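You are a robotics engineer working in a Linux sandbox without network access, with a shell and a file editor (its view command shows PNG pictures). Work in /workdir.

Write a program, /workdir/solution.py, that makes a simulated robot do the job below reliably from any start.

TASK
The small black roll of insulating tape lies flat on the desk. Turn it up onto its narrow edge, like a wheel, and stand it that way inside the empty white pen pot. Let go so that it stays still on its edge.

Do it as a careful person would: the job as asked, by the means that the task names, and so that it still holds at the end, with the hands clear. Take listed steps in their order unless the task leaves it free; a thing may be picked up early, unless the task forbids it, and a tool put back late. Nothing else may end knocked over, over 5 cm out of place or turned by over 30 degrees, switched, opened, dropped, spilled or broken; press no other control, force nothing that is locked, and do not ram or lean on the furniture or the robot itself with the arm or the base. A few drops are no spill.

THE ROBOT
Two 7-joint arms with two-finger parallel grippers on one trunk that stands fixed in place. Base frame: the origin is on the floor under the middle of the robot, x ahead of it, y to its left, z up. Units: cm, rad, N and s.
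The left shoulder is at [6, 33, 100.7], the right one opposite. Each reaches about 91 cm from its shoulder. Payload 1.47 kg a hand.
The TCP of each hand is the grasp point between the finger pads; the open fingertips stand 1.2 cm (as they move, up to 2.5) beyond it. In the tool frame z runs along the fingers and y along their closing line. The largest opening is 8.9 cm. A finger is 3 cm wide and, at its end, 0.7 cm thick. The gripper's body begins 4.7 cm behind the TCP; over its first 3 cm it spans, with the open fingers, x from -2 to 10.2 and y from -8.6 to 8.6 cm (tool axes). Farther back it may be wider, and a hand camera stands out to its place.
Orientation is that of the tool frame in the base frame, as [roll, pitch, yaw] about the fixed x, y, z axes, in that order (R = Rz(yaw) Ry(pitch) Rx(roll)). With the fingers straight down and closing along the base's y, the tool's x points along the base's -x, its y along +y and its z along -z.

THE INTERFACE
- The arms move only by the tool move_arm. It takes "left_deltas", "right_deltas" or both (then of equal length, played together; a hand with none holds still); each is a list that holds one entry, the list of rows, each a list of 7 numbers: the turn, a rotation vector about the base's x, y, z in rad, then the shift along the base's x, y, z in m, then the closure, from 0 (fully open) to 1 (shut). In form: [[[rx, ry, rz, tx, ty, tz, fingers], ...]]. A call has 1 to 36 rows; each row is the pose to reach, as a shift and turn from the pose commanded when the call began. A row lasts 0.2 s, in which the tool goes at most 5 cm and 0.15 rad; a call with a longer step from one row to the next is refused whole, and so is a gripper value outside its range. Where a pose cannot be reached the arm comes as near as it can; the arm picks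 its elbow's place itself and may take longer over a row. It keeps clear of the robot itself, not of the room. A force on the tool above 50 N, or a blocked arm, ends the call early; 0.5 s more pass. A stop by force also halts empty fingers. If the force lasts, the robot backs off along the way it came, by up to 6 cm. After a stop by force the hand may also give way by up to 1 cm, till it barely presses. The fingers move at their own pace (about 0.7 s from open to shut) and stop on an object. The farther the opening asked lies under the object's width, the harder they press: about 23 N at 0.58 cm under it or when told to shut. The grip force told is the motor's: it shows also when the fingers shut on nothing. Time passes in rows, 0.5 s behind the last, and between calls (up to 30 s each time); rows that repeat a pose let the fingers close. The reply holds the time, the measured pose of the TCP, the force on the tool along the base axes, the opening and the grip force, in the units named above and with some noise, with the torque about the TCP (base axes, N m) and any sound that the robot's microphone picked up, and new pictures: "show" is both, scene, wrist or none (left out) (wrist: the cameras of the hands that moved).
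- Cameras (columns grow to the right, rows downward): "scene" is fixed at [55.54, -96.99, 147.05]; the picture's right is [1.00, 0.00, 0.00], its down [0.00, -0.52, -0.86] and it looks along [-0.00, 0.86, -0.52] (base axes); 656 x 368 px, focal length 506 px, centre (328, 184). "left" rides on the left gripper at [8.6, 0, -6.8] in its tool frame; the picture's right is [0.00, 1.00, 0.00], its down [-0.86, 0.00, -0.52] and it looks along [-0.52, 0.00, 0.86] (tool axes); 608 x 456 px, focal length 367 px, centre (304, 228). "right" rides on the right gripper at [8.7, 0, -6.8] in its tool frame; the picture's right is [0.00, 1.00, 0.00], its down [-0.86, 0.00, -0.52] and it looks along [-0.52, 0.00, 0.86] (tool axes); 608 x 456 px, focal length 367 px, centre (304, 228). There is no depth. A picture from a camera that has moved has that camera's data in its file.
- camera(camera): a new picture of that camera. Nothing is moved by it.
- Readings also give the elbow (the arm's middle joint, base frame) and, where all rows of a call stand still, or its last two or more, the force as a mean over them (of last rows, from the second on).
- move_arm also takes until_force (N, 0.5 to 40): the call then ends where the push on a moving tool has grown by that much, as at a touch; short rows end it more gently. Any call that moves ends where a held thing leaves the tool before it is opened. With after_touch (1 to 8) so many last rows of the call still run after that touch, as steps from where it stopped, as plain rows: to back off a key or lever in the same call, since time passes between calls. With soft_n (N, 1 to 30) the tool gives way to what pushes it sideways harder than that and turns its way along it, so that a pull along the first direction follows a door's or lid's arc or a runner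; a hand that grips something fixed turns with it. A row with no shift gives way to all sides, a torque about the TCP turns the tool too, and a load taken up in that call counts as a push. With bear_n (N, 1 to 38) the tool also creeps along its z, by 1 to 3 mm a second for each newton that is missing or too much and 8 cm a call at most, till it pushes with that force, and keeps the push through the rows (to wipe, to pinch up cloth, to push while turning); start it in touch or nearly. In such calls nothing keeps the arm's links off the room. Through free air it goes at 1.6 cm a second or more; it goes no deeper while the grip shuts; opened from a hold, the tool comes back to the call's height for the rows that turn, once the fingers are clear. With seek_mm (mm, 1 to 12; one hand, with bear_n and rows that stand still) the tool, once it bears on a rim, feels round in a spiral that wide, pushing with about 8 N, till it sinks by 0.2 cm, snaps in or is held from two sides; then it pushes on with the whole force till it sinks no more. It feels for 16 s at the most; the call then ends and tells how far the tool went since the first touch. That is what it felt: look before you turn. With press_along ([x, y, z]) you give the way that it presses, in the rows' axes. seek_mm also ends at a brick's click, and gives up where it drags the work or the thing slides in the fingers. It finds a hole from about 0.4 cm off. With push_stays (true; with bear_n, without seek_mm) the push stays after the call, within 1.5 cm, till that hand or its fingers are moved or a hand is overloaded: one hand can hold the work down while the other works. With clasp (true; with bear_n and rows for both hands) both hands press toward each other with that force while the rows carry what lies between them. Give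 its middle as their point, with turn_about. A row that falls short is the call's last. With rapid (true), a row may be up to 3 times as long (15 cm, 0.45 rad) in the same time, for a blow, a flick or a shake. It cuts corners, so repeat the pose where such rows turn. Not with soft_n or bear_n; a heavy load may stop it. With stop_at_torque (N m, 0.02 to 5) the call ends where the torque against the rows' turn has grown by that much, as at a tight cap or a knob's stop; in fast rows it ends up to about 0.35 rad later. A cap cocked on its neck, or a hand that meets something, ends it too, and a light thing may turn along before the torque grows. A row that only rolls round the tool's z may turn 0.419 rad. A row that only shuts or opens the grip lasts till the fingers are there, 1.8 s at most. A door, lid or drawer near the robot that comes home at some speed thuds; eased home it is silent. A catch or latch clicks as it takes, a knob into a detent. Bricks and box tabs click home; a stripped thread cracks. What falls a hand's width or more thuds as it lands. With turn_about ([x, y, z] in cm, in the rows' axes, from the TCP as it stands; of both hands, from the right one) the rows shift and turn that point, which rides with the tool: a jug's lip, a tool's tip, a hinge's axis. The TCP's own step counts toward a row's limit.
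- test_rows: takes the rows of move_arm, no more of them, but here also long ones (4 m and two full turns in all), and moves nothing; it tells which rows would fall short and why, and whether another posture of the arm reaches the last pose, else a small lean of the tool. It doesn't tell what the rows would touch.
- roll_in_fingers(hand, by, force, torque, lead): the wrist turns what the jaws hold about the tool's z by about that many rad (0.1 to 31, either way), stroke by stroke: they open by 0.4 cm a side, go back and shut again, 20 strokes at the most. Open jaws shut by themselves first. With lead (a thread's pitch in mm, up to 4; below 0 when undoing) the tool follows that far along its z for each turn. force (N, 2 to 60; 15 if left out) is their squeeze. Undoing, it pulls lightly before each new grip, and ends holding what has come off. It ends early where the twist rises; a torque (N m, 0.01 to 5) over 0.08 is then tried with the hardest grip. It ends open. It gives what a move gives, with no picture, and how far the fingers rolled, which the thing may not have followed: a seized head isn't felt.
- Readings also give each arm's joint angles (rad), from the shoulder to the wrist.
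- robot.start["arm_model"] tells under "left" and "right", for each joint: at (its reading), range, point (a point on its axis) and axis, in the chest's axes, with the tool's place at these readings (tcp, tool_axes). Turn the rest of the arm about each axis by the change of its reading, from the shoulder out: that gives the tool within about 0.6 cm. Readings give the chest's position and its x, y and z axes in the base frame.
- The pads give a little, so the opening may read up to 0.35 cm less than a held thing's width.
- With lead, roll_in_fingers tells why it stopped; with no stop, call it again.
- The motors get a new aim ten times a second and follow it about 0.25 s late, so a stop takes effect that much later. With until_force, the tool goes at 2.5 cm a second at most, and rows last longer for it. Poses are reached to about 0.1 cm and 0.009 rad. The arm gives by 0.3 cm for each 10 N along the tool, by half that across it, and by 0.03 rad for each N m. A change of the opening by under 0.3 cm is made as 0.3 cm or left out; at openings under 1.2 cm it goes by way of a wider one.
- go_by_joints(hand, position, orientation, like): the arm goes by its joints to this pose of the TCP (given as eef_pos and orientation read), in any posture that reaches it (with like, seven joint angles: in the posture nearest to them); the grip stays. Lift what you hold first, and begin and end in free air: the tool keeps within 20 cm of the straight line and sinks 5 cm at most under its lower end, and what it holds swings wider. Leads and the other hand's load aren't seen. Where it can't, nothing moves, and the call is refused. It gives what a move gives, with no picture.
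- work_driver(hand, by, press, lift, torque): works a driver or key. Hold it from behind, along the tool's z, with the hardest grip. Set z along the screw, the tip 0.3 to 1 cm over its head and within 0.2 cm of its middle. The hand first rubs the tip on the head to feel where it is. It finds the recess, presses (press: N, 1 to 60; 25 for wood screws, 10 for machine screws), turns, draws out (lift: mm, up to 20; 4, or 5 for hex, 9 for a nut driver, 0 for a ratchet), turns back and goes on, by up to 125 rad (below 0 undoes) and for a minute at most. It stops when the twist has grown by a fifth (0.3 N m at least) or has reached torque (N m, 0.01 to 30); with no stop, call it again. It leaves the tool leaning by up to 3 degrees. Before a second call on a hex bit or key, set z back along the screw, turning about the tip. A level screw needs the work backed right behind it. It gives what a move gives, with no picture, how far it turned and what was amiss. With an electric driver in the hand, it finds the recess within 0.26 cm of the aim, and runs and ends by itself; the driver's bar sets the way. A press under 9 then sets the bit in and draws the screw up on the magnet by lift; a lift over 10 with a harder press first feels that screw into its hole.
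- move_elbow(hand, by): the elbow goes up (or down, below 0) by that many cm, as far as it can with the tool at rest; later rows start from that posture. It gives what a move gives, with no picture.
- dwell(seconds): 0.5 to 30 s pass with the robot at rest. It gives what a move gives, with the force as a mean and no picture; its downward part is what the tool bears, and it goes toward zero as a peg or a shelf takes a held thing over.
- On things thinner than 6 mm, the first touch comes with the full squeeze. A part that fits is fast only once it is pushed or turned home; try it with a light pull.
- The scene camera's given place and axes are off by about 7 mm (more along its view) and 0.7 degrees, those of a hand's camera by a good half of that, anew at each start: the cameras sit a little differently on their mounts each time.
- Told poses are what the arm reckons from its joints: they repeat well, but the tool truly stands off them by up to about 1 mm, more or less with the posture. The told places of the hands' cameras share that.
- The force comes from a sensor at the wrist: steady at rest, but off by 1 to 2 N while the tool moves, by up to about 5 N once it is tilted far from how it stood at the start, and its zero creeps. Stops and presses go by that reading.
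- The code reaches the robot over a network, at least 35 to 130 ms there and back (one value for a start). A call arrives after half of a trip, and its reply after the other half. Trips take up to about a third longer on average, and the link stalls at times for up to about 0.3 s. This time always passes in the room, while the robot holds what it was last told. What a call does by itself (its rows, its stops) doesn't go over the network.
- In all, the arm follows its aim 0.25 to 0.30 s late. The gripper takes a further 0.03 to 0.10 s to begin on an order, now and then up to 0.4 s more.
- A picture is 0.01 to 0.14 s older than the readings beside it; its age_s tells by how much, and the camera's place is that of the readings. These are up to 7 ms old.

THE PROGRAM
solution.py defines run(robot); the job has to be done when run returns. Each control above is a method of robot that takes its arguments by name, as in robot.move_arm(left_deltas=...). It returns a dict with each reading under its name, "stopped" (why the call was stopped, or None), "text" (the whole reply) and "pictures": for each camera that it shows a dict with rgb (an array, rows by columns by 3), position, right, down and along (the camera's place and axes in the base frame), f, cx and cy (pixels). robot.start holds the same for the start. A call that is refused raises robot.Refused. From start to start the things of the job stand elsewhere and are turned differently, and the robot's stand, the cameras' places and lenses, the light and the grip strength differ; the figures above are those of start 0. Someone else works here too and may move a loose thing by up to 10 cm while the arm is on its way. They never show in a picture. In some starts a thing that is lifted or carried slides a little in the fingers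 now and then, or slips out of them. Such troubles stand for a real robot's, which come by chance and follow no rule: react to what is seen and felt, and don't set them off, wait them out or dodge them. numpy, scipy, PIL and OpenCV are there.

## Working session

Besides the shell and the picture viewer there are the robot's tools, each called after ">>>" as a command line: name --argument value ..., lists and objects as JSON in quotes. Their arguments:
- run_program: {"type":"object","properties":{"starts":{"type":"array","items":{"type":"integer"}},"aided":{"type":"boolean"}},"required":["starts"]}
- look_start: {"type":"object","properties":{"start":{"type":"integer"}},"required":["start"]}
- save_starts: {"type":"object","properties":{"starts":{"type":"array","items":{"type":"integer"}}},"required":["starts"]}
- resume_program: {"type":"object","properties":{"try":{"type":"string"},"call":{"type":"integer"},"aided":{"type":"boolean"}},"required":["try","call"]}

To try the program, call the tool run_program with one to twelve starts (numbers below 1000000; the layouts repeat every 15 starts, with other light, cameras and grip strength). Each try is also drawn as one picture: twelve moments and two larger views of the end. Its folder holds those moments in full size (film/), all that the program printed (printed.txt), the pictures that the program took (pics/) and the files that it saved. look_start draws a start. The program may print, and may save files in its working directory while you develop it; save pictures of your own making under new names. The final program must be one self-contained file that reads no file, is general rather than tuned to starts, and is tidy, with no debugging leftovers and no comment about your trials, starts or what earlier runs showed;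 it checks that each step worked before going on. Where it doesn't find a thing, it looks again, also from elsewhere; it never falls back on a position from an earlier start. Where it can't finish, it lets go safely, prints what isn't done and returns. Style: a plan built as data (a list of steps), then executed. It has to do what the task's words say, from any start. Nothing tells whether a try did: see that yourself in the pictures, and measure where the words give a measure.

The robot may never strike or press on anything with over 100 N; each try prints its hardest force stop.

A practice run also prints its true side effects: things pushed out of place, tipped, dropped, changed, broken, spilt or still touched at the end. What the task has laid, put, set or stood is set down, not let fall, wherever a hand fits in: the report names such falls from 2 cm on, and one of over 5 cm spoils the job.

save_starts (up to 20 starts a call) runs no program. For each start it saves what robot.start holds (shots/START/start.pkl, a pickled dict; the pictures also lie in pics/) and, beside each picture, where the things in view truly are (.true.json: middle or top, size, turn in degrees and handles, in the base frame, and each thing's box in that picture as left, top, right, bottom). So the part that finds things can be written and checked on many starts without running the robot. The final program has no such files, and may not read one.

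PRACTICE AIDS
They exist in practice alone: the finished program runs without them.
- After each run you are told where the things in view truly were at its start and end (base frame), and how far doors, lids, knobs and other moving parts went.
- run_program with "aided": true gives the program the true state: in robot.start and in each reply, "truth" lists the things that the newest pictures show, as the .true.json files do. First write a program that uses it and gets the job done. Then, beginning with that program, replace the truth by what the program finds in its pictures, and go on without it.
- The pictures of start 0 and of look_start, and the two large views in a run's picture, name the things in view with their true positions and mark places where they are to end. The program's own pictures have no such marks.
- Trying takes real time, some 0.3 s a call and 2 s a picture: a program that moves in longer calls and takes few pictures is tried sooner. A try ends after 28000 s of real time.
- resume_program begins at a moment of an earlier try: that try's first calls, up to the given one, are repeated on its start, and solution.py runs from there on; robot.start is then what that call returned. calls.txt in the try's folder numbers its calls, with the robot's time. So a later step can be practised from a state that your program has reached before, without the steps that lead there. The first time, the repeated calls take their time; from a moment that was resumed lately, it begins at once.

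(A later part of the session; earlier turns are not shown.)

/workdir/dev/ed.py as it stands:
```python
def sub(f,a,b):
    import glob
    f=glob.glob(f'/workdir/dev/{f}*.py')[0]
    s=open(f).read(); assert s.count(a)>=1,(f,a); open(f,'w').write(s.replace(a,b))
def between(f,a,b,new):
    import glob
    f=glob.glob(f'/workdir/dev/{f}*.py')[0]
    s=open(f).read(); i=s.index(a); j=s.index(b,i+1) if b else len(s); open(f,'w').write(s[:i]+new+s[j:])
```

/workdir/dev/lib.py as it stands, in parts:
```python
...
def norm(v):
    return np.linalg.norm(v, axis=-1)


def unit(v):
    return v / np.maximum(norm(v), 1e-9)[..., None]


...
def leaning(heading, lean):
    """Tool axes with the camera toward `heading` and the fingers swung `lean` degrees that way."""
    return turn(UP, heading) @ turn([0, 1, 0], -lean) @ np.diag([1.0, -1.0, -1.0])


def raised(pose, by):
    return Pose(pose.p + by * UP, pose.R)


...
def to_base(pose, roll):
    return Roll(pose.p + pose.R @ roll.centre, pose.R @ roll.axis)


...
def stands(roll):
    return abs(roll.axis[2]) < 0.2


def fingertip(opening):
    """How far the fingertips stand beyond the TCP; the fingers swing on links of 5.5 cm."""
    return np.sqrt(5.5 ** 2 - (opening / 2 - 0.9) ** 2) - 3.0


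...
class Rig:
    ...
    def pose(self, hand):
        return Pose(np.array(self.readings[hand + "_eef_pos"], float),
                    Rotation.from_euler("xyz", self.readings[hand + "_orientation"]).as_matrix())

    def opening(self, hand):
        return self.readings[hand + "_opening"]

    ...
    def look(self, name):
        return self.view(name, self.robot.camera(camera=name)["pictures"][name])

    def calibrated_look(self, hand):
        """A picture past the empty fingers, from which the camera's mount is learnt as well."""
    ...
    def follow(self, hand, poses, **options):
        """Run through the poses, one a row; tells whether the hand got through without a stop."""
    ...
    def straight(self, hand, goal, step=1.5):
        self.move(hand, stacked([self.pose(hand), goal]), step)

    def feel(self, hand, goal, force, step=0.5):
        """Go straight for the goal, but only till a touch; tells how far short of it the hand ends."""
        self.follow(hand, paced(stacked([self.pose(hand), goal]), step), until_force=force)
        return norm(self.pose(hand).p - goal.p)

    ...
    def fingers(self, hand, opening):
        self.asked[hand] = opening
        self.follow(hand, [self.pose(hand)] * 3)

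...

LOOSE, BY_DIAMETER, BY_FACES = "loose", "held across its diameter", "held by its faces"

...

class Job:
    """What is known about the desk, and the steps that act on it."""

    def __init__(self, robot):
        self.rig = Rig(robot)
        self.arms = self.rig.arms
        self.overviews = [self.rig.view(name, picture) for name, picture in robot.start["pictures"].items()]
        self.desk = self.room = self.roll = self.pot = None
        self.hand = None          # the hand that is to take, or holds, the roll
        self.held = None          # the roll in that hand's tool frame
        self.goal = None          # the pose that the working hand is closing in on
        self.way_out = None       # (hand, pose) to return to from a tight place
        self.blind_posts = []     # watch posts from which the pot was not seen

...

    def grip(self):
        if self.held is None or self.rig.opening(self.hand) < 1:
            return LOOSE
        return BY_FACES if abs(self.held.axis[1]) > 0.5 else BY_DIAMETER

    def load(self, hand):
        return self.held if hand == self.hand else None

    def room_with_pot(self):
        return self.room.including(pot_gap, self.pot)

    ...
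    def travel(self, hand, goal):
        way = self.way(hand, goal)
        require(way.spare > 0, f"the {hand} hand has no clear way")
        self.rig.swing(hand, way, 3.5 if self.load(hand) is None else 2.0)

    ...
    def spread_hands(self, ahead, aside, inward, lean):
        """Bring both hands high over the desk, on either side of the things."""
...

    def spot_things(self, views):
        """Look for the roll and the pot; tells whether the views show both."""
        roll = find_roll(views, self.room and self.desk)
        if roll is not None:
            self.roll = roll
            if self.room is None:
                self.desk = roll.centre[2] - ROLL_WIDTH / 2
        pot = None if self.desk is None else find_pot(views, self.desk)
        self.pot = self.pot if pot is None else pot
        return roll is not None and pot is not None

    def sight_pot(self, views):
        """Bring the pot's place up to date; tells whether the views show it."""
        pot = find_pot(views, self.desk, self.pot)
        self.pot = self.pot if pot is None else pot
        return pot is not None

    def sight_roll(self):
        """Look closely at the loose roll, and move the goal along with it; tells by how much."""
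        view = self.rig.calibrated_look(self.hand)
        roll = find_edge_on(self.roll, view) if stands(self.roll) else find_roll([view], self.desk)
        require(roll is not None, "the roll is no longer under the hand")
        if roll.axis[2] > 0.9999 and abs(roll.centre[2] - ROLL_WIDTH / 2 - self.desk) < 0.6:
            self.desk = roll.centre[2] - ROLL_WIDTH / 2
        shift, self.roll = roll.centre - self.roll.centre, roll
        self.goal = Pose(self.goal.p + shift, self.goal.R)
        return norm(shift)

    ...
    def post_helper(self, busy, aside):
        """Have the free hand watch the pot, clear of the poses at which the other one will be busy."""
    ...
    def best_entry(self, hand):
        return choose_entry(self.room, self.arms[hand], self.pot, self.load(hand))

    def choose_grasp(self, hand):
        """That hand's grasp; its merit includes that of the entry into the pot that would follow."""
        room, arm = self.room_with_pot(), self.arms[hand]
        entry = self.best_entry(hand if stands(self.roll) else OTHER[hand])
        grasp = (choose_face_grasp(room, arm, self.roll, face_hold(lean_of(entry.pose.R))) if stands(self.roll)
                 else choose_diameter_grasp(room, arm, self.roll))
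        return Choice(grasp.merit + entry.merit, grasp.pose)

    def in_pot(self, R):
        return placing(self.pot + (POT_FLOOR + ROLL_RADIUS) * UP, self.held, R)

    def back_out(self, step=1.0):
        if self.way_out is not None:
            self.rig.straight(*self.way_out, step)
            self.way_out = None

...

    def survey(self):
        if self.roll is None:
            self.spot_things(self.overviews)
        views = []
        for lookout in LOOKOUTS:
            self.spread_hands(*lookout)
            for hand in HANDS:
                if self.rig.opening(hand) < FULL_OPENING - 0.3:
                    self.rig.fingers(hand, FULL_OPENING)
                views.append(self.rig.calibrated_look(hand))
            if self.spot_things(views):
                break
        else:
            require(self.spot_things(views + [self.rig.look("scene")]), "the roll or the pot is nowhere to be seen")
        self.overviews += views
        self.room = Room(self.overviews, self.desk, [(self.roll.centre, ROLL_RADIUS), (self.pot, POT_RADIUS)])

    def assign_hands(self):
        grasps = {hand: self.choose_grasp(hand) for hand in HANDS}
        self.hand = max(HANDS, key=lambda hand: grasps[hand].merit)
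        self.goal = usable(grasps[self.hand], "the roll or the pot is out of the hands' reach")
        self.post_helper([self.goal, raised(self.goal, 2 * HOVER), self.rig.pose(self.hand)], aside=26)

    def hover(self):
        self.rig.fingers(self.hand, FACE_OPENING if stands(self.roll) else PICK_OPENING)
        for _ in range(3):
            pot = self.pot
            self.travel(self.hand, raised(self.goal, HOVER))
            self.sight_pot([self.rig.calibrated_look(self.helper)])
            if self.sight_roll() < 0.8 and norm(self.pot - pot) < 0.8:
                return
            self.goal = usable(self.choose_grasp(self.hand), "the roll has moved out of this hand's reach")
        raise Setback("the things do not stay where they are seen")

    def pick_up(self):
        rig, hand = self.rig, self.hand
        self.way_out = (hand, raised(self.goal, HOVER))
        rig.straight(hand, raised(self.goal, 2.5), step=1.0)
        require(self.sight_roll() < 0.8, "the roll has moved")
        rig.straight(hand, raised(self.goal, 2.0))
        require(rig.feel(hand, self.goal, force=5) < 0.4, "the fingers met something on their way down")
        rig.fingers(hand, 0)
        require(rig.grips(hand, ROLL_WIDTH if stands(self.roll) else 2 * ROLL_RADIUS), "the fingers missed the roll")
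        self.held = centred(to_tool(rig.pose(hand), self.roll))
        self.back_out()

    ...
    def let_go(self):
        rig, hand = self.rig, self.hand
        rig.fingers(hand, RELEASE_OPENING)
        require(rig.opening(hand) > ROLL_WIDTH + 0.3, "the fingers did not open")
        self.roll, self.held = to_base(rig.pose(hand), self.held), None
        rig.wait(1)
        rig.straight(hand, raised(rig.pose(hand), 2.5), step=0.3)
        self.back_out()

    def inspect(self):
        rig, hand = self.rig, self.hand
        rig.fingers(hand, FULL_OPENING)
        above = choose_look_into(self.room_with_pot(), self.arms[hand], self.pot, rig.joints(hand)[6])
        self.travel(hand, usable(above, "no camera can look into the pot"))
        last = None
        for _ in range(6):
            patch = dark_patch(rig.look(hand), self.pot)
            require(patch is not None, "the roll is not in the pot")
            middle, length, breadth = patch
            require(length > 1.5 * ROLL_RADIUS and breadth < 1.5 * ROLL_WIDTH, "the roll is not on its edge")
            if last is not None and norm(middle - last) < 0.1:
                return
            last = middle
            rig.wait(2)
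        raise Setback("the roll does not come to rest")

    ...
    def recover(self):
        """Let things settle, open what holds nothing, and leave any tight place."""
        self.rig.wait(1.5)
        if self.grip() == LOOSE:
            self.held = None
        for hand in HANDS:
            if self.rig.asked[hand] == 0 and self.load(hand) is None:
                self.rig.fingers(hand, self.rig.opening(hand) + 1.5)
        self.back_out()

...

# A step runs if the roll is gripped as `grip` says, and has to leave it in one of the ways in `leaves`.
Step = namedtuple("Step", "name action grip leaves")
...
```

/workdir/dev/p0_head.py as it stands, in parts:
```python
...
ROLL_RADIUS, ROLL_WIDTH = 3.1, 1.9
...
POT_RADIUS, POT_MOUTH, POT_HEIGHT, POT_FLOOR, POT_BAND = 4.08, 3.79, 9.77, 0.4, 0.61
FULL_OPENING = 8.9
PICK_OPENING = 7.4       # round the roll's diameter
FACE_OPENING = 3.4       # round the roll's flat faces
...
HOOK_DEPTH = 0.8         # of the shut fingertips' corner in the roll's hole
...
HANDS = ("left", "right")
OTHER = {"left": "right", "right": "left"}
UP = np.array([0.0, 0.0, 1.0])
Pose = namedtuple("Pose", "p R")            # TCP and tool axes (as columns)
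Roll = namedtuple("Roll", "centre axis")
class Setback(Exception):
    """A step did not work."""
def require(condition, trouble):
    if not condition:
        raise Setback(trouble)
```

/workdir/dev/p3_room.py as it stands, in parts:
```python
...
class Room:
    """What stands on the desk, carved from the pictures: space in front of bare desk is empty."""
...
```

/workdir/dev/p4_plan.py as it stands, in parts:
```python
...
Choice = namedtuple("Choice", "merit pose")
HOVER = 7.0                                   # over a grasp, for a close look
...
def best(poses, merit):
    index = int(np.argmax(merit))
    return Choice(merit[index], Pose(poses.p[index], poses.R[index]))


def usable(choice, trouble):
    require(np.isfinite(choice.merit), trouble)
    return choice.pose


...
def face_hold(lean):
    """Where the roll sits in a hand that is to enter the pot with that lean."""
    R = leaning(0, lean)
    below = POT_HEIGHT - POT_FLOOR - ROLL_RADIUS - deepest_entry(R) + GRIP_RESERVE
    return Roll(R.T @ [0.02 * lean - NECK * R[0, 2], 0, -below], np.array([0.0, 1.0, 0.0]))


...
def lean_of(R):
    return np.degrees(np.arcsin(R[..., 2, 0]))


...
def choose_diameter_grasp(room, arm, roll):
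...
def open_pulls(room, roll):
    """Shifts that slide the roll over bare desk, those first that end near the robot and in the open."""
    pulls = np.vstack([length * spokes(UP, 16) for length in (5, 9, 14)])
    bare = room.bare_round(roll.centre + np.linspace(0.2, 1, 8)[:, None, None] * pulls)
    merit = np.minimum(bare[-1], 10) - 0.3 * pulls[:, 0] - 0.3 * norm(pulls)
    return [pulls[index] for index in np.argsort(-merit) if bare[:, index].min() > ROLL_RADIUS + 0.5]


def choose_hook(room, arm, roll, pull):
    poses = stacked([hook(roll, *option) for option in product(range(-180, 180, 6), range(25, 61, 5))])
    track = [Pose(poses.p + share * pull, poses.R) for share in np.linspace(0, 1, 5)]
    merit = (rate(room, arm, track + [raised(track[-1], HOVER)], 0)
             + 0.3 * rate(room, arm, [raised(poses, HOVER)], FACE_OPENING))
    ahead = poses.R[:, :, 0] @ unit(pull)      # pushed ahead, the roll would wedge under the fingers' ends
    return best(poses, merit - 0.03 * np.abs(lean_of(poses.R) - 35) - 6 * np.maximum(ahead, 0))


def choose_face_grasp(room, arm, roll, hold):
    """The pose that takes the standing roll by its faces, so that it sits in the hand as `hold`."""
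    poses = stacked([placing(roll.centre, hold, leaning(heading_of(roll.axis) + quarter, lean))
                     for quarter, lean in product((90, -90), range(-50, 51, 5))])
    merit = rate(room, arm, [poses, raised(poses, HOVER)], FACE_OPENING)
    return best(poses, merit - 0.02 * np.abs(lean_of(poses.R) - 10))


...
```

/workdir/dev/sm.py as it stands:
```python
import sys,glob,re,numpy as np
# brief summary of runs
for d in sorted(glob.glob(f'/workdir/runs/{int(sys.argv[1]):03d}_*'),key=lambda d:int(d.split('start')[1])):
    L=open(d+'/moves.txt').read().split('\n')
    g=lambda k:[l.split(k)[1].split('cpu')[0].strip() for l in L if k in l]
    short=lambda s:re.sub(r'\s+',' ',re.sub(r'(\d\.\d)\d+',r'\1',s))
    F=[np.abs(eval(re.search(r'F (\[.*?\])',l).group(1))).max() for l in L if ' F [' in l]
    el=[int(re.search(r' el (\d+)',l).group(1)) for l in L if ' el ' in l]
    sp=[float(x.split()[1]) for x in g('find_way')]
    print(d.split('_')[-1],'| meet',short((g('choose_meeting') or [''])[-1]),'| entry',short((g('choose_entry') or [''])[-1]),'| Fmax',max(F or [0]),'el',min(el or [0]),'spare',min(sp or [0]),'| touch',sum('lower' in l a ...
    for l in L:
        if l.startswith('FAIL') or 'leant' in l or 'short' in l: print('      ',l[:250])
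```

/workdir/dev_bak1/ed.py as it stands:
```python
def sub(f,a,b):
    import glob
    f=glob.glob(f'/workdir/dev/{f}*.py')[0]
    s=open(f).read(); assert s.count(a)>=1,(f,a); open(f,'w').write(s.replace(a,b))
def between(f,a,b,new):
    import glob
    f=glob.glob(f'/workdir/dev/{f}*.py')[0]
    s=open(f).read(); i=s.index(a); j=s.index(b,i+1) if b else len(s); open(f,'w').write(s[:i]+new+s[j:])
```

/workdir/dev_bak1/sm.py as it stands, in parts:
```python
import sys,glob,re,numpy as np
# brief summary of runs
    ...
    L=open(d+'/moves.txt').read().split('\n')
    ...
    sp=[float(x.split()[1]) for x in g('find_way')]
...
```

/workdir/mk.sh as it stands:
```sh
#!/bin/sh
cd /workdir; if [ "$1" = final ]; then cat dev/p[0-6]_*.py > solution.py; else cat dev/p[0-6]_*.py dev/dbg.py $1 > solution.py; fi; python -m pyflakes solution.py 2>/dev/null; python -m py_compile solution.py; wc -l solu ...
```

```bash
cd /workdir/dev && python - <<'E'
from ed import *
between('p4','    ahead = poses.R[:, :, 0] @ unit(pull)','\n\ndef choose_face_grasp','''    return best(poses, merit - 0.03 * np.abs(lean_of(poses.R) - 35))
''')
between('p6','LOOSE, BY_DIAMETER','\n\nclass Job','''ON_DESK, BY_DIAMETER, BY_FACES, IN_POT = "on the desk", "held across its diameter", "held by its faces", "in the pot"

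# Where the hands look from: ahead of and beside the things' middle, turned inward, and leaning.
LOOKOUTS = [(2, 16, 0, 40), (-8, 17, 25, 40), (0, 30, 55, 55), (-14, 14, 0, 50), (-10, 30, -15, 45)]
''')
sub('p6','''        self.blind_posts = [] ''','''        self.lookouts = cycle(LOOKOUTS)
        self.potted = False       # whether the roll is thought to be loose in the pot
        self.blind_posts = [] ''')
between('p6','    def grip(self):','    def load(','''    def state(self):
        """Where the roll is."""
        if self.held is None or self.rig.opening(self.hand) < 1:
            return IN_POT if self.potted else ON_DESK
        return BY_FACES if abs(self.held.axis[1]) > 0.5 else BY_DIAMETER

''')
sub('p6','''    def spot_things(self, views):''','''    def look_round(self):
        """Pictures from the next lookout."""
        self.spread_hands(*next(self.lookouts))
        for hand in HANDS:
            if self.rig.opening(hand) < FULL_OPENING - 0.3:
                self.rig.fingers(hand, FULL_OPENING)
        return [self.rig.calibrated_look(hand) for hand in HANDS]

    def spot_things(self, views):''')
between('p6','    def choose_grasp(self, hand):','    def in_pot(','''    def choose_grasp(self, hand, roll):
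        """That hand's grasp; its merit includes that of the entry into the pot that would follow."""
        room, arm = self.room_with_pot(), self.arms[hand]
        entry = self.best_entry(hand if stands(roll) else OTHER[hand])
        grasp = (choose_face_grasp(room, arm, roll, face_hold(lean_of(entry.pose.R))) if stands(roll)
                 else choose_diameter_grasp(room, arm, roll))
        return Choice(grasp.merit + entry.merit, grasp.pose)

    def can_grasp(self, roll):
        return any(np.isfinite(self.choose_grasp(hand, roll).merit) for hand in HANDS)

    def choose_pull(self):
        """A shift that brings the lying roll to where it can be grasped, with each hand's hook for it."""
        room = self.room_with_pot()
        for pull in open_pulls(room, self.roll) if lies(self.roll) else []:
            hooks = {hand: choose_hook(room, arm, self.roll, pull) for hand, arm in self.arms.items()}
            if (any(np.isfinite(choice.merit) for choice in hooks.values())
                    and self.can_grasp(Roll(self.roll.centre + pull, UP))):
                return pull, hooks
        raise Setback("the roll or the pot is out of the hands' reach")

    def assign(self, choices):
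        """Give the work to the hand with the better choice, and let the other one watch."""
        self.hand = max(HANDS, key=lambda hand: choices[hand].merit)
        self.goal = usable(choices[self.hand], "the roll or the pot is out of the hands' reach")
        self.post_helper([self.goal, raised(self.goal, 2 * HOVER), self.rig.pose(self.hand)], aside=26)

    def approach(self, opening):
        """Hover over the goal and look; tells whether the things are still where it was chosen for."""
        pot = self.pot
        self.rig.fingers(self.hand, opening)
        self.travel(self.hand, raised(self.goal, HOVER))
        self.sight_pot([self.rig.calibrated_look(self.helper)])
        return self.sight_roll() < 0.8 and norm(self.pot - pot) < 0.8

''')
between('p6','    def survey(self):','    def pick_up(','''    def survey(self):
        if self.room is None:
            self.spot_things(self.overviews)
        views = self.look_round()
        for _ in LOOKOUTS:
            views += self.look_round()
            if self.spot_things(views):
                break
        else:
            if not self.spot_things(views + [self.rig.look("scene")]):
                self.potted = self.room is not None
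                raise Setback("the pictures do not show both")
        self.room = Room(self.overviews + views[:6], self.desk,
                         [(self.roll.centre, ROLL_RADIUS), (self.pot, POT_RADIUS)])

    def pull_free(self):
        if self.can_grasp(self.roll):
            return
        pull, hooks = self.choose_pull()
        self.assign(hooks)
        rig, hand = self.rig, self.hand
        require(self.approach(FACE_OPENING), "the things have moved")
        rig.fingers(hand, 0.1)
        self.way_out = (hand, raised(self.goal, HOVER))
        rig.straight(hand, raised(self.goal, HOOK_DEPTH + 1), step=1.0)
        require(rig.feel(hand, self.goal, force=4, step=0.3) < 0.3, "the fingers missed the roll's hole")
        rig.feel(hand, Pose(self.goal.p + pull, self.goal.R), force=6)
        self.way_out = (hand, raised(rig.pose(hand), HOVER))
        self.back_out()
        self.survey()

    def assign_hands(self):
        self.assign({hand: self.choose_grasp(hand, self.roll) for hand in HANDS})

    def hover(self):
        for _ in range(3):
            if self.approach(FACE_OPENING if stands(self.roll) else PICK_OPENING):
                return
            self.goal = usable(self.choose_grasp(self.hand, self.roll), "the roll has moved out of this hand's reach")
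        raise Setback("the things do not stay where they are seen")

''')
sub('p6','''        self.roll, self.held = to_base(rig.pose(hand), self.held), None
''','''        self.held, self.potted = None, True
''')
sub('p6','''            require(patch is not None, "the roll is not in the pot")
''','''            self.potted = patch is not None
            require(self.potted, "the roll is not in the pot")
''')
sub('p6','''        if self.grip() == LOOSE:
            self.held = None
''','''        if self.held is not None and self.state() == ON_DESK:
            self.held, self.potted = None, norm((self.rig.pose(self.hand).p - self.pot)[:2]) < POT_RADIUS
''')
sub('p6','roll.axis[2] > 0.9999 and','lies(roll) and')
sub('p1','''def fingertip(''','''def lies(roll):
    return abs(roll.axis[2]) > 0.9999


def fingertip(''')
between('p6','# A step runs if',None,'''# A step runs if the roll is as `state` says, and has to leave it in one of the states in `leaves`.
Step = namedtuple("Step", "name action state leaves")

PLAN = [
    Step("find the roll and the pot", Job.survey, ON_DESK, [ON_DESK]),
    Step("slide the roll into the open if it is hemmed in", Job.pull_free, ON_DESK, [ON_DESK]),
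    Step("choose the hands", Job.assign_hands, ON_DESK, [ON_DESK]),
    Step("hover over the roll", Job.hover, ON_DESK, [ON_DESK]),
    Step("pick the roll up", Job.pick_up, ON_DESK, [BY_DIAMETER, BY_FACES]),
    Step("tip the roll toward the other hand", Job.offer, BY_DIAMETER, [BY_DIAMETER]),
    Step("take the roll by its faces", Job.hand_over, BY_DIAMETER, [BY_FACES]),
    Step("make way and look at the pot", Job.make_way, BY_FACES, [BY_FACES]),
    Step("bring the roll upright over the pot", Job.carry, BY_FACES, [BY_FACES]),
    Step("lower the roll to the pot's floor", Job.lower, BY_FACES, [BY_FACES]),
    Step("let go", Job.let_go, BY_FACES, [IN_POT]),
    Step("see that the roll stands still on its edge", Job.inspect, IN_POT, [IN_POT]),
    Step("take the hands clear", Job.clear_hands, IN_POT, [IN_POT]),
]
MOST_SETBACKS = 12


def run(robot):
    job, index, setbacks = Job(robot), 0, []

    def attempt(name, action, leaves=None):
        try:
            action(job)
            require(leaves is None or job.state() in leaves, "the roll has left the fingers")
        except (Setback, robot.Refused) as trouble:
            print(f"Could not {name}: {trouble}.")
            return False
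        return True

    while index < len(PLAN):
        step = PLAN[index]
        if step.state != job.state() or attempt(step.name, step.action, step.leaves):
            index += 1
            continue
        setbacks.append(step)
        attempt("back out", Job.recover)
        giving_up = len(setbacks) > MOST_SETBACKS
        if job.held is not None and (giving_up or setbacks.count(step) % 3 == 0):
            attempt("set the roll down", Job.set_down)
        index = [step.state for step in PLAN].index(job.state())
        if giving_up:
            attempt("take the hands clear", Job.clear_hands)
            print("Not done: " + "; ".join(step.name for step in PLAN[index:]) + ".")
            return
    print("Done: the roll stands on its edge in the pot.")
''')
E
cd .. && ./mk.sh
```

```text
1443 solution.py
```

>>> run_program --starts '[13,12,14,3]' --aided true

```text
start 13: the program ran to its end; ended at 182 s after 99 calls; force stops 0; side effects: none; picture: runs/013_start13/film.png
truly, at the start (base frame, cm): insulating tape middle [79.4, 1.2, 76.9], turned -127.0 degrees; pen pot top [67.6, 4.8, 76.4], turned -107.0 degrees; pen pot middle [67.6, 4.8, 80.9], turned -107.0 degrees
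truly, at the end (base frame, cm): insulating tape middle [67.6, 5.2, 79.4], turned -20.0 degrees; pen pot top [67.5, 4.9, 76.4], turned -107.0 degrees; pen pot middle [67.5, 4.9, 80.9], turned -107.0 degrees; fineliner pen middle [82.1, 13.2, 84.7], turned 143.0 degrees; fineliner pen middle [81.6, 11.4, 84.4], turned 179.0 degrees; fineliner pen middle [83.6, 14.3, 85.0], turned 107.0 degrees; fineliner pen middle [82.1, 9.8, 84.1], turned -145.0 degrees; fineliner pen middle [85.4, 14.1, 84.1], turned 71.0 degrees; grey laptop lid middle [87.1, -25.6, 83.5], turned to -0.0 degrees (shut 0.0, open 100.0); fineliner pen middle [83.5, 8.6, 85.0], turned -109.0 degrees; fineliner pen middle [86.9, 13.1, 84.4], turned 35.0 degrees; grey laptop middle [88.8, -25.7, 82.7], turned -92.0 degrees; fineliner pen middle [85.3, 8.7, 84.1], turned -73.0 degrees; fineliner pen middle [87.5, 11.4, 84.7], turned -1.0 degrees; fineliner pen middle [86.9, 9.6, 85.0], turned -37.0 degrees; pen cup middle [84.5, 11.4, 80.7], turned -90.0 degrees
truly, parts that move: grey laptop lid turns from 0 (shut) to 100 (open) degrees: -0 at the start, -0 to -0 on the way, -0 at the end; keyboard number pad three key slides from 0 (shut) to 2 (open) mm: -0 at the start, -0 to -0 on the way, -0 at the end
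Done: the roll stands on its edge in the pot.

start 12: the program ran to its end; ended at 107 s after 62 calls; force stops 0; side effects: none; picture: runs/013_start12/film.png
truly, at the start (base frame, cm): insulating tape middle [64.2, -14.2, 76.9], turned -62.0 degrees; pen pot top [70.9, 6.4, 76.4], turned 9.0 degrees; pen pot middle [70.9, 6.4, 80.9], turned 9.0 degrees; grey laptop lid middle [92.1, -30.6, 83.5], turned to -0.0 degrees (shut 0.0, open 100.0); grey laptop middle [93.8, -30.7, 82.7], turned -92.0 degrees; laptop stand middle [92.8, -30.6, 80.9], turned -92.0 degrees
truly, at the end (base frame, cm): insulating tape middle [70.7, 6.4, 79.4], turned -19.0 degrees; pen pot top [70.9, 6.4, 76.4], turned 9.0 degrees; pen pot middle [70.9, 6.4, 80.9], turned 9.0 degrees; fineliner pen middle [87.1, 8.2, 84.7], turned 143.0 degrees; fineliner pen middle [86.6, 6.4, 84.4], turned 179.0 degrees; fineliner pen middle [88.6, 9.3, 85.0], turned 107.0 degrees; fineliner pen middle [87.1, 4.8, 84.1], turned -145.0 degrees; grey laptop lid middle [92.1, -30.6, 83.5], turned to -0.0 degrees (shut 0.0, open 100.0); fineliner pen middle [90.4, 9.1, 84.1], turned 71.0 degrees; fineliner pen middle [88.5, 3.6, 85.0], turned -109.0 degrees; fineliner pen middle [91.9, 8.1, 84.4], turned 35.0 degrees; keyboard number pad three key middle [84.0, 41.3, 77.8], slid to -0.0 (shut 0.0, open 0.2); keyboard number pad zero key middle [82.1, 44.2, 77.8], slid to -0.0 (shut 0.0, open 0.2); fineliner pen middle [90.3, 3.7, 84.1], turned -73.0 degrees; headset middle [93.1, 28.0, 78.1], turned -80.0 degrees; fineliner pen middle [92.5, 6.4, 84.7], turned -1.0 degrees
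truly, parts that move: grey laptop lid turns from 0 (shut) to 100 (open) degrees: -0 at the start, -0 to -0 on the way, -0 at the end; keyboard number pad three key slides from 0 (shut) to 2 (open) mm: -0 at the start, -0 to -0 on the way, -0 at the end; keyboard number pad zero key slides from 0 (shut) to 2 (open) mm: -0 at the start, -0 to -0 on the way, -0 at the end; keyboard number pad six key slides from 0 (shut) to 2 (open) mm: -0 at the start, -0 to -0 on the way, -0 at the end; keyboard plus key slides from 0 (shut) to 2 (open) mm: -0 at the start, -0 to -0 on the way, -0 at the end; keyboard number pad two key slides from 0 (shut) to 2 (open) mm: -0 at the start, -0 to -0 on the way, -0 at the end
Done: the roll stands on its edge in the pot.

start 14: the program ran to its end; ended at 174 s after 94 calls; force stops 0; side effects: none; picture: runs/013_start14/film.png
truly, at the start (base frame, cm): insulating tape middle [63.5, -17.9, 76.9], turned -167.0 degrees; pen pot top [62.6, 8.5, 76.4], turned -10.0 degrees; pen pot middle [62.6, 8.5, 80.9], turned -10.0 degrees
truly, at the end (base frame, cm): insulating tape middle [62.3, 8.6, 79.4], turned 160.0 degrees; pen pot top [62.6, 8.5, 76.4], turned -10.0 degrees; pen pot middle [62.6, 8.5, 80.9], turned -10.0 degrees; fineliner pen middle [87.1, 3.2, 84.7], turned 143.0 degrees; fineliner pen middle [86.6, 1.4, 84.4], turned 179.0 degrees; fineliner pen middle [88.6, 4.3, 85.0], turned 107.0 degrees; grey laptop lid middle [92.1, -35.6, 83.5], turned to -0.0 degrees (shut 0.0, open 100.0); fineliner pen middle [87.1, -0.3, 84.1], turned -145.0 degrees; fineliner pen middle [90.4, 4.1, 84.1], turned 71.0 degrees; fineliner pen middle [88.5, -1.5, 85.0], turned -109.0 degrees; grey laptop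 middle [93.8, -35.7, 82.7], turned -92.0 degrees; fineliner pen middle [91.9, 3.1, 84.4], turned 35.0 degrees
truly, parts that move: grey laptop lid turns from 0 (shut) to 100 (open) degrees: -0 at the start, -0 to -0 on the way, -0 at the end; keyboard number pad three key slides from 0 (shut) to 2 (open) mm: -0 at the start, -0 to -0 on the way, -0 at the end; keyboard number pad zero key slides from 0 (shut) to 2 (open) mm: -0 at the start, -0 to -0 on the way, -0 at the end; keyboard number pad two key slides from 0 (shut) to 2 (open) mm: -0 at the start, -0 to -0 on the way, -0 at the end; keyboard number pad six key slides from 0 (shut) to 2 (open) mm: -0 at the start, -0 to -0 on the way, -0 at the end; keyboard number pad one key slides from 0 (shut) to 2 (open) mm: -0 at the start, -0 to -0 on the way, -0 at the end; keyboard forward arrow key slides from 0 (shut) to 2 (open) mm: -0 at the start, -0 to -0 on the way, -0 at the end; keyboard number pad five key slides from 0 (shut) to 2 (open) mm: -0 at the start, -0 to -0 on the way, -0 at the end
Could not pick the roll up: the roll is no longer under the hand.
Done: the roll stands on its edge in the pot.

start 3: the program ran to its end; ended at 114 s after 64 calls; force stops 0; side effects: none; picture: runs/013_start3/film.png
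truly, at the start (base frame, cm): insulating tape middle [79.4, -1.9, 76.9], turned 138.0 degrees; pen pot top [64.7, -6.0, 76.4], turned -90.0 degrees; pen pot middle [64.7, -6.0, 80.9], turned -90.0 degrees; fineliner pen middle [86.6, 11.4, 84.4], turned 179.0 degrees; fineliner pen middle [87.1, 13.2, 84.7], turned 143.0 degrees
truly, at the end (base frame, cm): insulating tape middle [65.0, -5.9, 79.5], turned 20.0 degrees; pen pot top [64.7, -6.0, 76.4], turned -90.0 degrees; fineliner pen middle [87.1, 13.2, 84.7], turned 143.0 degrees; fineliner pen middle [86.6, 11.4, 84.4], turned 179.0 degrees; fineliner pen middle [88.6, 14.3, 85.0], turned 107.0 degrees; pen pot middle [64.7, -6.0, 80.9], turned -90.0 degrees; fineliner pen middle [87.1, 9.7, 84.1], turned -145.0 degrees; fineliner pen middle [88.5, 8.5, 85.0], turned -109.0 degrees; fineliner pen middle [90.4, 14.1, 84.1], turned 71.0 degrees; grey laptop lid middle [92.1, -25.6, 83.5], turned to -0.0 degrees (shut 0.0, open 100.0); fineliner pen middle [91.9, 13.1, 84.4], turned 35.0 degrees; fineliner pen middle [90.3, 8.6, 84.1], turned -73.0 degrees; fineliner pen middle [91.9, 9.6, 85.0], turned -37.0 degrees; fineliner pen middle [92.5, 11.3, 84.7], turned -1.0 degrees; pen cup middle [89.5, 11.4, 80.7], turned -90.0 degrees; grey laptop middle [93.8, -25.7, 82.7], turned -92.0 degrees
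truly, parts that move: grey laptop lid turns from 0 (shut) to 100 (open) degrees: -0 at the start, -0 to -0 on the way, -0 at the end
Done: the roll stands on its edge in the pot.
```

```bash
cd /workdir && python dev/sm.py 13; cut -c1-215 runs/013_start13/moves.txt | grep -v find_way | sed -n 1,75p
```

```text
start3 | meet 6.7 [71.9 11.2 89.3] head -90 lean 62 | 6.7 [72. 6.2 90.1] head 0 lean -0 | entry 9.6 [64.5 -6.0 83.8] head 20 lean 0 | Fmax 1.9 el 108 spare 0.7 | touch 1 | None: [] | patch [0.4, 0.0]), 6.2, 2.1)
start12 | meet 6.6 [ 69. -11.4 88.8] head 90 lean 70 | 6.6 [68.8 -6.8 90.9] head 7 lean 7 | entry 9.1 [71.0 6.5 83.9] head -20 lean 6 | Fmax 5.5 el 115 spare 0.6 | touch 0 | None: [] | patch [-0.1, 0.2 ]), 6.3, 2.1)
start13 | meet 6.5 [ 62.5 -11.2 88.9] head 70 lean 65 | 6.5 [63.9 -7.0 91. ] head -17 lean 3 | entry 9.4 [67.4 5.2 83.7] head -20 lean 3 | Fmax 2.8 el 110 spare 0.1 | touch 1 | None: [] | patch [ 0.2, -0.4]), 6.4, 2.1)
start14 | meet 7.1 [ 69. -11.5 84.9] head 90 lean 70 | 7.1 [69. -6.9 86.9] head -0 lean 0 | entry 9.6 [62.6 8.4 83.9] head -20 lean 0 | Fmax 5.2 el 109 spare 0.9 | touch 1 | None: ['roll9'] | patch [-0.2, 0.0]), 6.1, 2.1)
       FAIL Setback('the roll is no longer under the hand')
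STEP find the roll and the pot None
  * find_roll [0, 1, 2] [80.09  1.28 76.46] [-0. -0.  1.] ERR [ 0.69  0.08 -0.44] cpu 0.1
  * find_pot [0, 1, 2] [69.97  4.86 75.55] ERR [ 2.37  0.06 -0.45] cpu 0.6
  * find_mount [3] left [-0.42 -0.96 -0.25] [0.07 0.05 0.29] cpu 0.1
  * find_mount [4] right [0.31 0.23 0.9 ] [0.06 0.05 0.1 ] cpu 0.1
  * find_mount [3, 5] left [-0.44 -0.95 -0.25] [0.1  0.13 0.24] cpu 0.2
  * find_mount [4, 6] right [0.31 0.23 0.9 ] [0.08 0.03 0.1 ] cpu 0.2
  * find_roll [3, 4, 5, 6] [79.31  1.33 77.29] [-0. -0.  1.] ERR [-0.09  0.13  0.39] cpu 0.1
  * find_pot [3, 4, 5, 6] [67.57  4.93 76.23] ERR [-0.03  0.13  0.23] cpu 0.6
STEP slide the roll into the open if it is hemmed in None
  * choose_entry 8.8 [67.78  5.   84.24] head 20 lean 12 cpu 0.1
  * choose_diameter_grasp -inf [79.42  1.33 78.81] head -180 lean 10 cpu 0.3
  * choose_entry 9.4 [67.63  4.91 84.09] head -20 lean 3 cpu 0.1
  * choose_diameter_grasp -inf [79.42  1.33 78.81] head -180 lean 10 cpu 0.2
  * choose_entry 8.8 [67.78  5.   84.24] head 20 lean 12 cpu 0.1
  * choose_diameter_grasp 6.3 [68.95 -8.73 79.07] head 20 lean 35 cpu 0.3
  * choose_watch_post 12.7 [64.27 24.43 96.49] head -80 lean 60 cpu 0.2
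    pull_free l t 19.4 [64.14 22.51 99.56] err [-0.    0.01 -0.03] 0.002 w 8.88 F [0.6, -1.0, 0.3] q [-0.0, 0.2, 0.0, 1.8, 0.8, 0.9, -1.3] el 128 [79.4  1.2 76.9] 0 
    pull_free l t 21.8 [64.34 24.44 96.56] err [0.07 0.01 0.07] 0.006 w 8.88 F [0.8, -0.9, 0.6] q [-0.2, 0.4, 0.0, 1.7, 1.1, 1.3, -2.1] el 125 [79.4  1.2 76.9] 0 
    pull_free r t 23.4 [ 64.02 -13.92 103.49] err [0.   0.   0.01] 0.0 w 3.4 F [-0.2, -0.1, -0.9] q [0.3, 0.0, 0.1, 2.1, 0.2, 0.3, -0.3] el 130 [79.4  1.2 76.9] 0 
    pull_free r t 26.5 [ 68.06  -9.94 102.96] err [ 0.02 -0.05  0.02] 0.005 w 3.4 F [-0.2, -0.3, -0.4] q [0.2, 0.2, 0.2, 1.9, 0.6, 0.3, -0.8] el 128 [79.4  1.2 76.9] 0 
    pull_free r t 28.3 [73.15 -4.75 97.19] err [-0.01  0.01  0.04] 0.008 w 3.4 F [-0.2, -0.1, -0.4] q [0.1, 0.5, 0.4, 1.7, 1.0, 0.2, -1.3] el 124 [79.4  1.2 76.9] 0 
    pull_free r t 30.3 [78.66  0.75 86.94] err [ 0.01  0.01 -0.01] 0.009 w 3.4 F [-0.2, -0.2, -0.4] q [0.0, 1.1, 0.8, 1.3, 1.2, -0.1, -1.9] el 112 [79.4  1.2 76.9] 0 
  * find_mount [3, 5, 7] left [-0.45 -0.94 -0.25] [0.14 0.17 0.23] cpu 0.3
  * find_pot [7] [67.63  4.81 75.91] ERR [ 0.03  0.01 -0.09] cpu 0.0
  * find_mount [4, 6, 8] right [0.3  0.22 0.9 ] [0.01 0.09 0.09] cpu 0.3
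  * find_roll [8] [79.39  1.35 76.87] [0. 0. 1.] ERR [-0.01  0.15 -0.03] cpu 0.0
    pull_free r t 34.1 [78.6   0.77 86.9 ] err [-0.01 -0.01 -0.08] 0.002 w 0.0 F [-0.5, -0.4, -0.4] q [0.3, 0.9, 0.2, 1.2, 1.7, 0.1, -2.0] el 114 [79.4  1.2 76.9] 0 
    pull_free r t 36.5 [78.78  0.75 81.38] err [ 0.05 -0.01  0.05] 0.005 w 0.0 F [-0.3, -0.1, -0.6] q [0.3, 1.0, 0.3, 1.2, 1.9, 0.2, -2.2] el 111 [79.4  1.2 76.9] 0 
    pull_free r t 39.1 [78.69  0.8  79.47] err [-0.04  0.04 -0.06] 0.009 w 0.0 F [-0.4, 0.0, -0.4] q [0.3, 1.1, 0.2, 1.1, 1.9, 0.2, -2.3] el 110 [79.4  1.2 76.9] 0 
    pull_free r t 46.1 [68.85 -9.13 79.6 ] err [0.02 0.01 0.07] 0.002 w 0.0 F [-0.2, 0.2, 2.0] q [0.2, 0.7, 0.2, 1.8, 2.3, 0.4, -2.7] el 120 [70.1 -8.1 76.9] 0 
    pull_free r t 48.9 [68.8  -9.17 86.54] err [-0.05 -0.04 -0.06] 0.003 w 0.0 F [-0.3, -0.1, -0.4] q [0.1, 0.5, 0.2, 1.8, 2.2, 0.3, -2.5] el 123 [70.  -8.1 76.9] 0 
    pull_free l t 52.0 [ 71.93  33.06 103.79] err [-0.07 -0.02 -0.13] 0.01 w 8.88 F [0.7, -1.8, 0.2] q [-0.2, 0.4, -0.1, 1.6, 1.1, 1.1, -1.8] el 126 [70.  -8.1 76.9] 0 
    pull_free r t 54.3 [ 70.63 -19.27  96.39] err [ 0.01 -0.04 -0.  ] 0.008 w 0.0 F [-0.1, -0.4, -0.2] q [-0.1, 0.4, 0.2, 1.9, 1.6, 0.7, -2.1] el 126 [70.  -8.1 76.9] 0 
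    pull_free r t 56.3 [ 71.97 -26.92 103.9 ] err [-0.03 -0.   -0.02] 0.005 w 0.0 F [-0.4, -0.1, 0.1] q [-0.2, 0.3, 0.0, 1.7, 1.1, 0.9, -1.7] el 127 [70.  -8.1 76.9] 0 
    pull_free r t 58.1 [ 71.99 -26.9  103.93] err [0.02 0.02 0.03] 0.0 w 8.88 F [-0.3, 0.0, 0.1] q [-0.2, 0.3, 0.0, 1.7, 1.1, 0.9, -1.7] el 127 [70.  -8.1 76.9] 0 
  * find_mount [3, 5, 7, 9] left [-0.42 -0.94 -0.26] [0.19 0.07 0.29] cpu 0.4
  * find_mount [4, 6, 8, 10] right [0.3  0.22 0.89] [0.01 0.07 0.09] cpu 0.3
    pull_free l t 61.3 [ 69.03  29.74 103.82] err [ 0.01  0.02 -0.01] 0.009 w 8.88 F [0.8, -1.1, -0.1] q [0.0, 0.3, -0.1, 1.7, 0.6, 0.9, -1.0] el 128 [70.  -8.1 76.9] 0 
    pull_free l t 64.1 [ 65.72  25.94 103.94] err [0.03 0.04 0.08] 0.008 w 8.88 F [0.1, -1.3, -0.1] q [0.3, 0.1, -0.2, 1.8, 0.1, 0.8, -0.3] el 129 [70.  -8.1 76.9] 0 
    pull_free l t 66.1 [ 62.12  21.81 103.89] err [-0.04 -0.04  0.  ] 0.007 w 8.88 F [0.2, -1.8, -0.7] q [0.4, -0.0, -0.2, 2.1, -0.5, 0.6, 0.5] el 130 [70.  -8.1 76.9] 0 
    pull_free l t 68.1 [ 57.95  17.06 103.87] err [-0.05 -0.02 -0.05] 0.006 w 8.88 F [0.4, -2.4, -1.2] q [0.3, -0.2, -0.1, 2.3, -1.1, 0.3, 1.2] el 131 [70.  -8.1 76.9] 0 
    pull_free r t 70.4 [ 68.94 -23.4  103.89] err [-0.02  0.02 -0.02] 0.006 w 8.88 F [-0.2, 0.2, -0.4] q [0.1, 0.3, -0.0, 1.7, 0.6, 0.9, -0.9] el 128 [70.  -8.1 76.9] 0 
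    pull_free r t 72.4 [ 65.54 -19.46 103.89] err [ 0.03  0.02 -0.02] 0.005 w 8.88 F [0.0, 0.0, -1.2] q [0.3, 0.2, -0.1, 1.8, 0.1, 0.8, -0.2] el 129 [70.  -8.1 76.9] 0 
    pull_free r t 74.4 [ 61.66 -15.08 103.93] err [0.01 0.01 0.01] 0.006 w 8.88 F [-0.1, 0.2, -1.6] q [0.5, 0.0, -0.1, 2.0, -0.5, 0.6, 0.6] el 130 [70.  -8.1 76.9] 0 
    pull_free r t 76.2 [ 57.99 -10.93 103.97] err [-0.01 -0.01  0.05] 0.005 w 8.88 F [-0.3, 0.3, -1.7] q [0.5, -0.1, -0.0, 2.2, -1.1, 0.4, 1.4] el 130 [70.  -8.1 76.9] 0 
  * find_mount [3, 5, 7, 9, 11] left [-0.41 -0.93 -0.26] [0.25 0.03 0.31] cpu 0.5
  * find_mount [4, 6, 8, 10, 12] right [0.3  0.23 0.89] [0.03 0.08 0.09] cpu 0.4
  * find_roll [9, 10, 11, 12] [69.94 -7.98 77.29] [-0. -0.  1.] ERR [-0.06  0.12  0.39] cpu 0.5
  * find_pot [9, 10, 11, 12] [67.54  4.88 76.31] ERR [-0.06  0.08  0.31] cpu 0.8
STEP choose the hands right
  * choose_entry 8.8 [67.75  4.96 84.32] head 20 lean 12 cpu 0.1
  * choose_diameter_grasp 5.9 [69.54 -8.17 79.07] head 25 lean 33 cpu 0.3
  * choose_entry 9.4 [67.59  4.87 84.17] head -20 lean 3 cpu 0.1
  * choose_diameter_grasp 6.5 [69.73 -8.1  78.97] head 30 lean 20 cpu 0.3
  * choose_watch_post 13.2 [64.29 24.29 96.09] head -80 lean 61 cpu 0.2
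    assign_hands l t 81.9 [ 59.59  18.9  101.94] err [0.02 0.01 0.03] 0.006 w 8.88 F [0.1, -1.4, -0.6] q [0.4, -0.0, -0.1, 2.1, -0.5, 0.7, 0.5] el 130 [70.  -8.1 76.9] 0 
    assign_hands l t 83.9 [ 60.96  20.41 100.22] err [ 0.05 -0.01 -0.04] 0.003 w 8.88 F [0.5, -0.6, -0.1] q [0.4, 0.1, -0.1, 1.8, -0.1, 0.9, -0.2] el 129 [70.  -8.1 76.9] 0 
    assign_hands l t 86.1 [62.2  21.89 98.76] err [0.05 0.04 0.03] 0.007 w 8.88 F [0.4, -0.6, 0.7] q [0.2, 0.3, -0.1, 1.7, 0.4, 1.1, -0.8] el 128 [70.  -8.1 76.9] 0 
    assign_hands l t 88.3 [63.3  23.19 97.35] err [-0.01  0.02  0.05] 0.008 w 8.88 F [0.7, -0.5, 0.8] q [-0.1, 0.4, -0.0, 1.7, 0.8, 1.2, -1.5] el 126 [70.  -8.1 76.9] 0 
    assign_hands l t 90.5 [64.27 24.22 96.08] err [-0.02 -0.07 -0.01] 0.008 w 8.88 F [1.1, -0.9, 0.4] q [-0.2, 0.4, 0.0, 1.8, 1.1, 1.3, -2.1] el 125 [70.  -8.1 76.9] 0 
STEP hover over the roll right
    hover r t 91.9 [ 57.99 -10.9  103.93] err [0. 0. 0.] 0.0 w 7.35 F [0.0, 0.3, -1.6] q [0.5, -0.1, -0.0, 2.2, -1.1, 0.4, 1.4] el 130 [70.  -8.1 76.9] 0 
    hover r t 94.0 [64.48 -9.36 94.07] err [ 0.03 -0.    0.02] 0.005 w 7.35 F [0.1, 0.3, -1.3] q [0.4, 0.3, 0.0, 1.9, -0.5, 0.5, 0.6] el 127 [70.  -8.1 76.9] 0 
    hover r t 96.0 [69.69 -8.19 85.97] err [-0.04 -0.09 -0.  ] 0.007 w 7.35 F [0.1, 0.3, -0.6] q [0.1, 0.6, 0.3, 1.6, -0.2, 0.6, -0.0] el 121 [70.  -8.1 76.9] 0 
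  * find_mount [5, 7, 9, 11, 13] left [-0.43 -0.93 -0.26] [0.21 0.1  0.28] cpu 0.5
  * find_pot [13] [67.65  4.82 75.91] ERR [ 0.05  0.02 -0.09] cpu 0.1
  * find_mount [6, 8, 10, 12, 14] right [0.29 0.22 0.89] [-0.04  0.11  0.08] cpu 0.4
  * find_roll [14] [69.98 -8.05 76.85] [ 0. -0.  1.] ERR [-0.02  0.05 -0.05] cpu 0.0
STEP pick the roll up right
    pick_up r t 99.3 [69.78 -8.09 81.06] err [0.01 0.08 0.02] 0.01 w 7.35 F [0.1, 0.3, -0.2] q [0.1, 0.7, 0.3, 1.6, -0.2, 0.5, -0.1] el 119 [70.  -8.1 76.9] 0 
  * find_mount [8, 10, 12, 14, 15] right [0.3  0.23 0.89] [0.01 0.05 0.1 ] cpu 0.5
  * find_roll [15] [69.97 -8.1  76.87] [ 0. -0.  1.] ERR [-0.03 -0.   -0.03] cpu 0.0
    pick_up r t 101.2 [69.73 -8.26 80.57] err [-0.03 -0.04  0.02] 0.006 w 7.35 F [0.1, 0.4, -0.6] q [0.1, 0.7, 0.3, 1.6, -0.2, 0.5, -0.0] el 119 [70.  -8.1 76.9] 0 
    pick_up r t 103.5 [69.8  -8.24 78.53] err [ 0.04 -0.02 -0.02] 0.005 w 7.35 F [-0.4, 0.5, -0.6] q [0.2, 0.8, 0.2, 1.6, -0.2, 0.4, -0.0] el 118 [70.  -8.1 76.9] 0 
```

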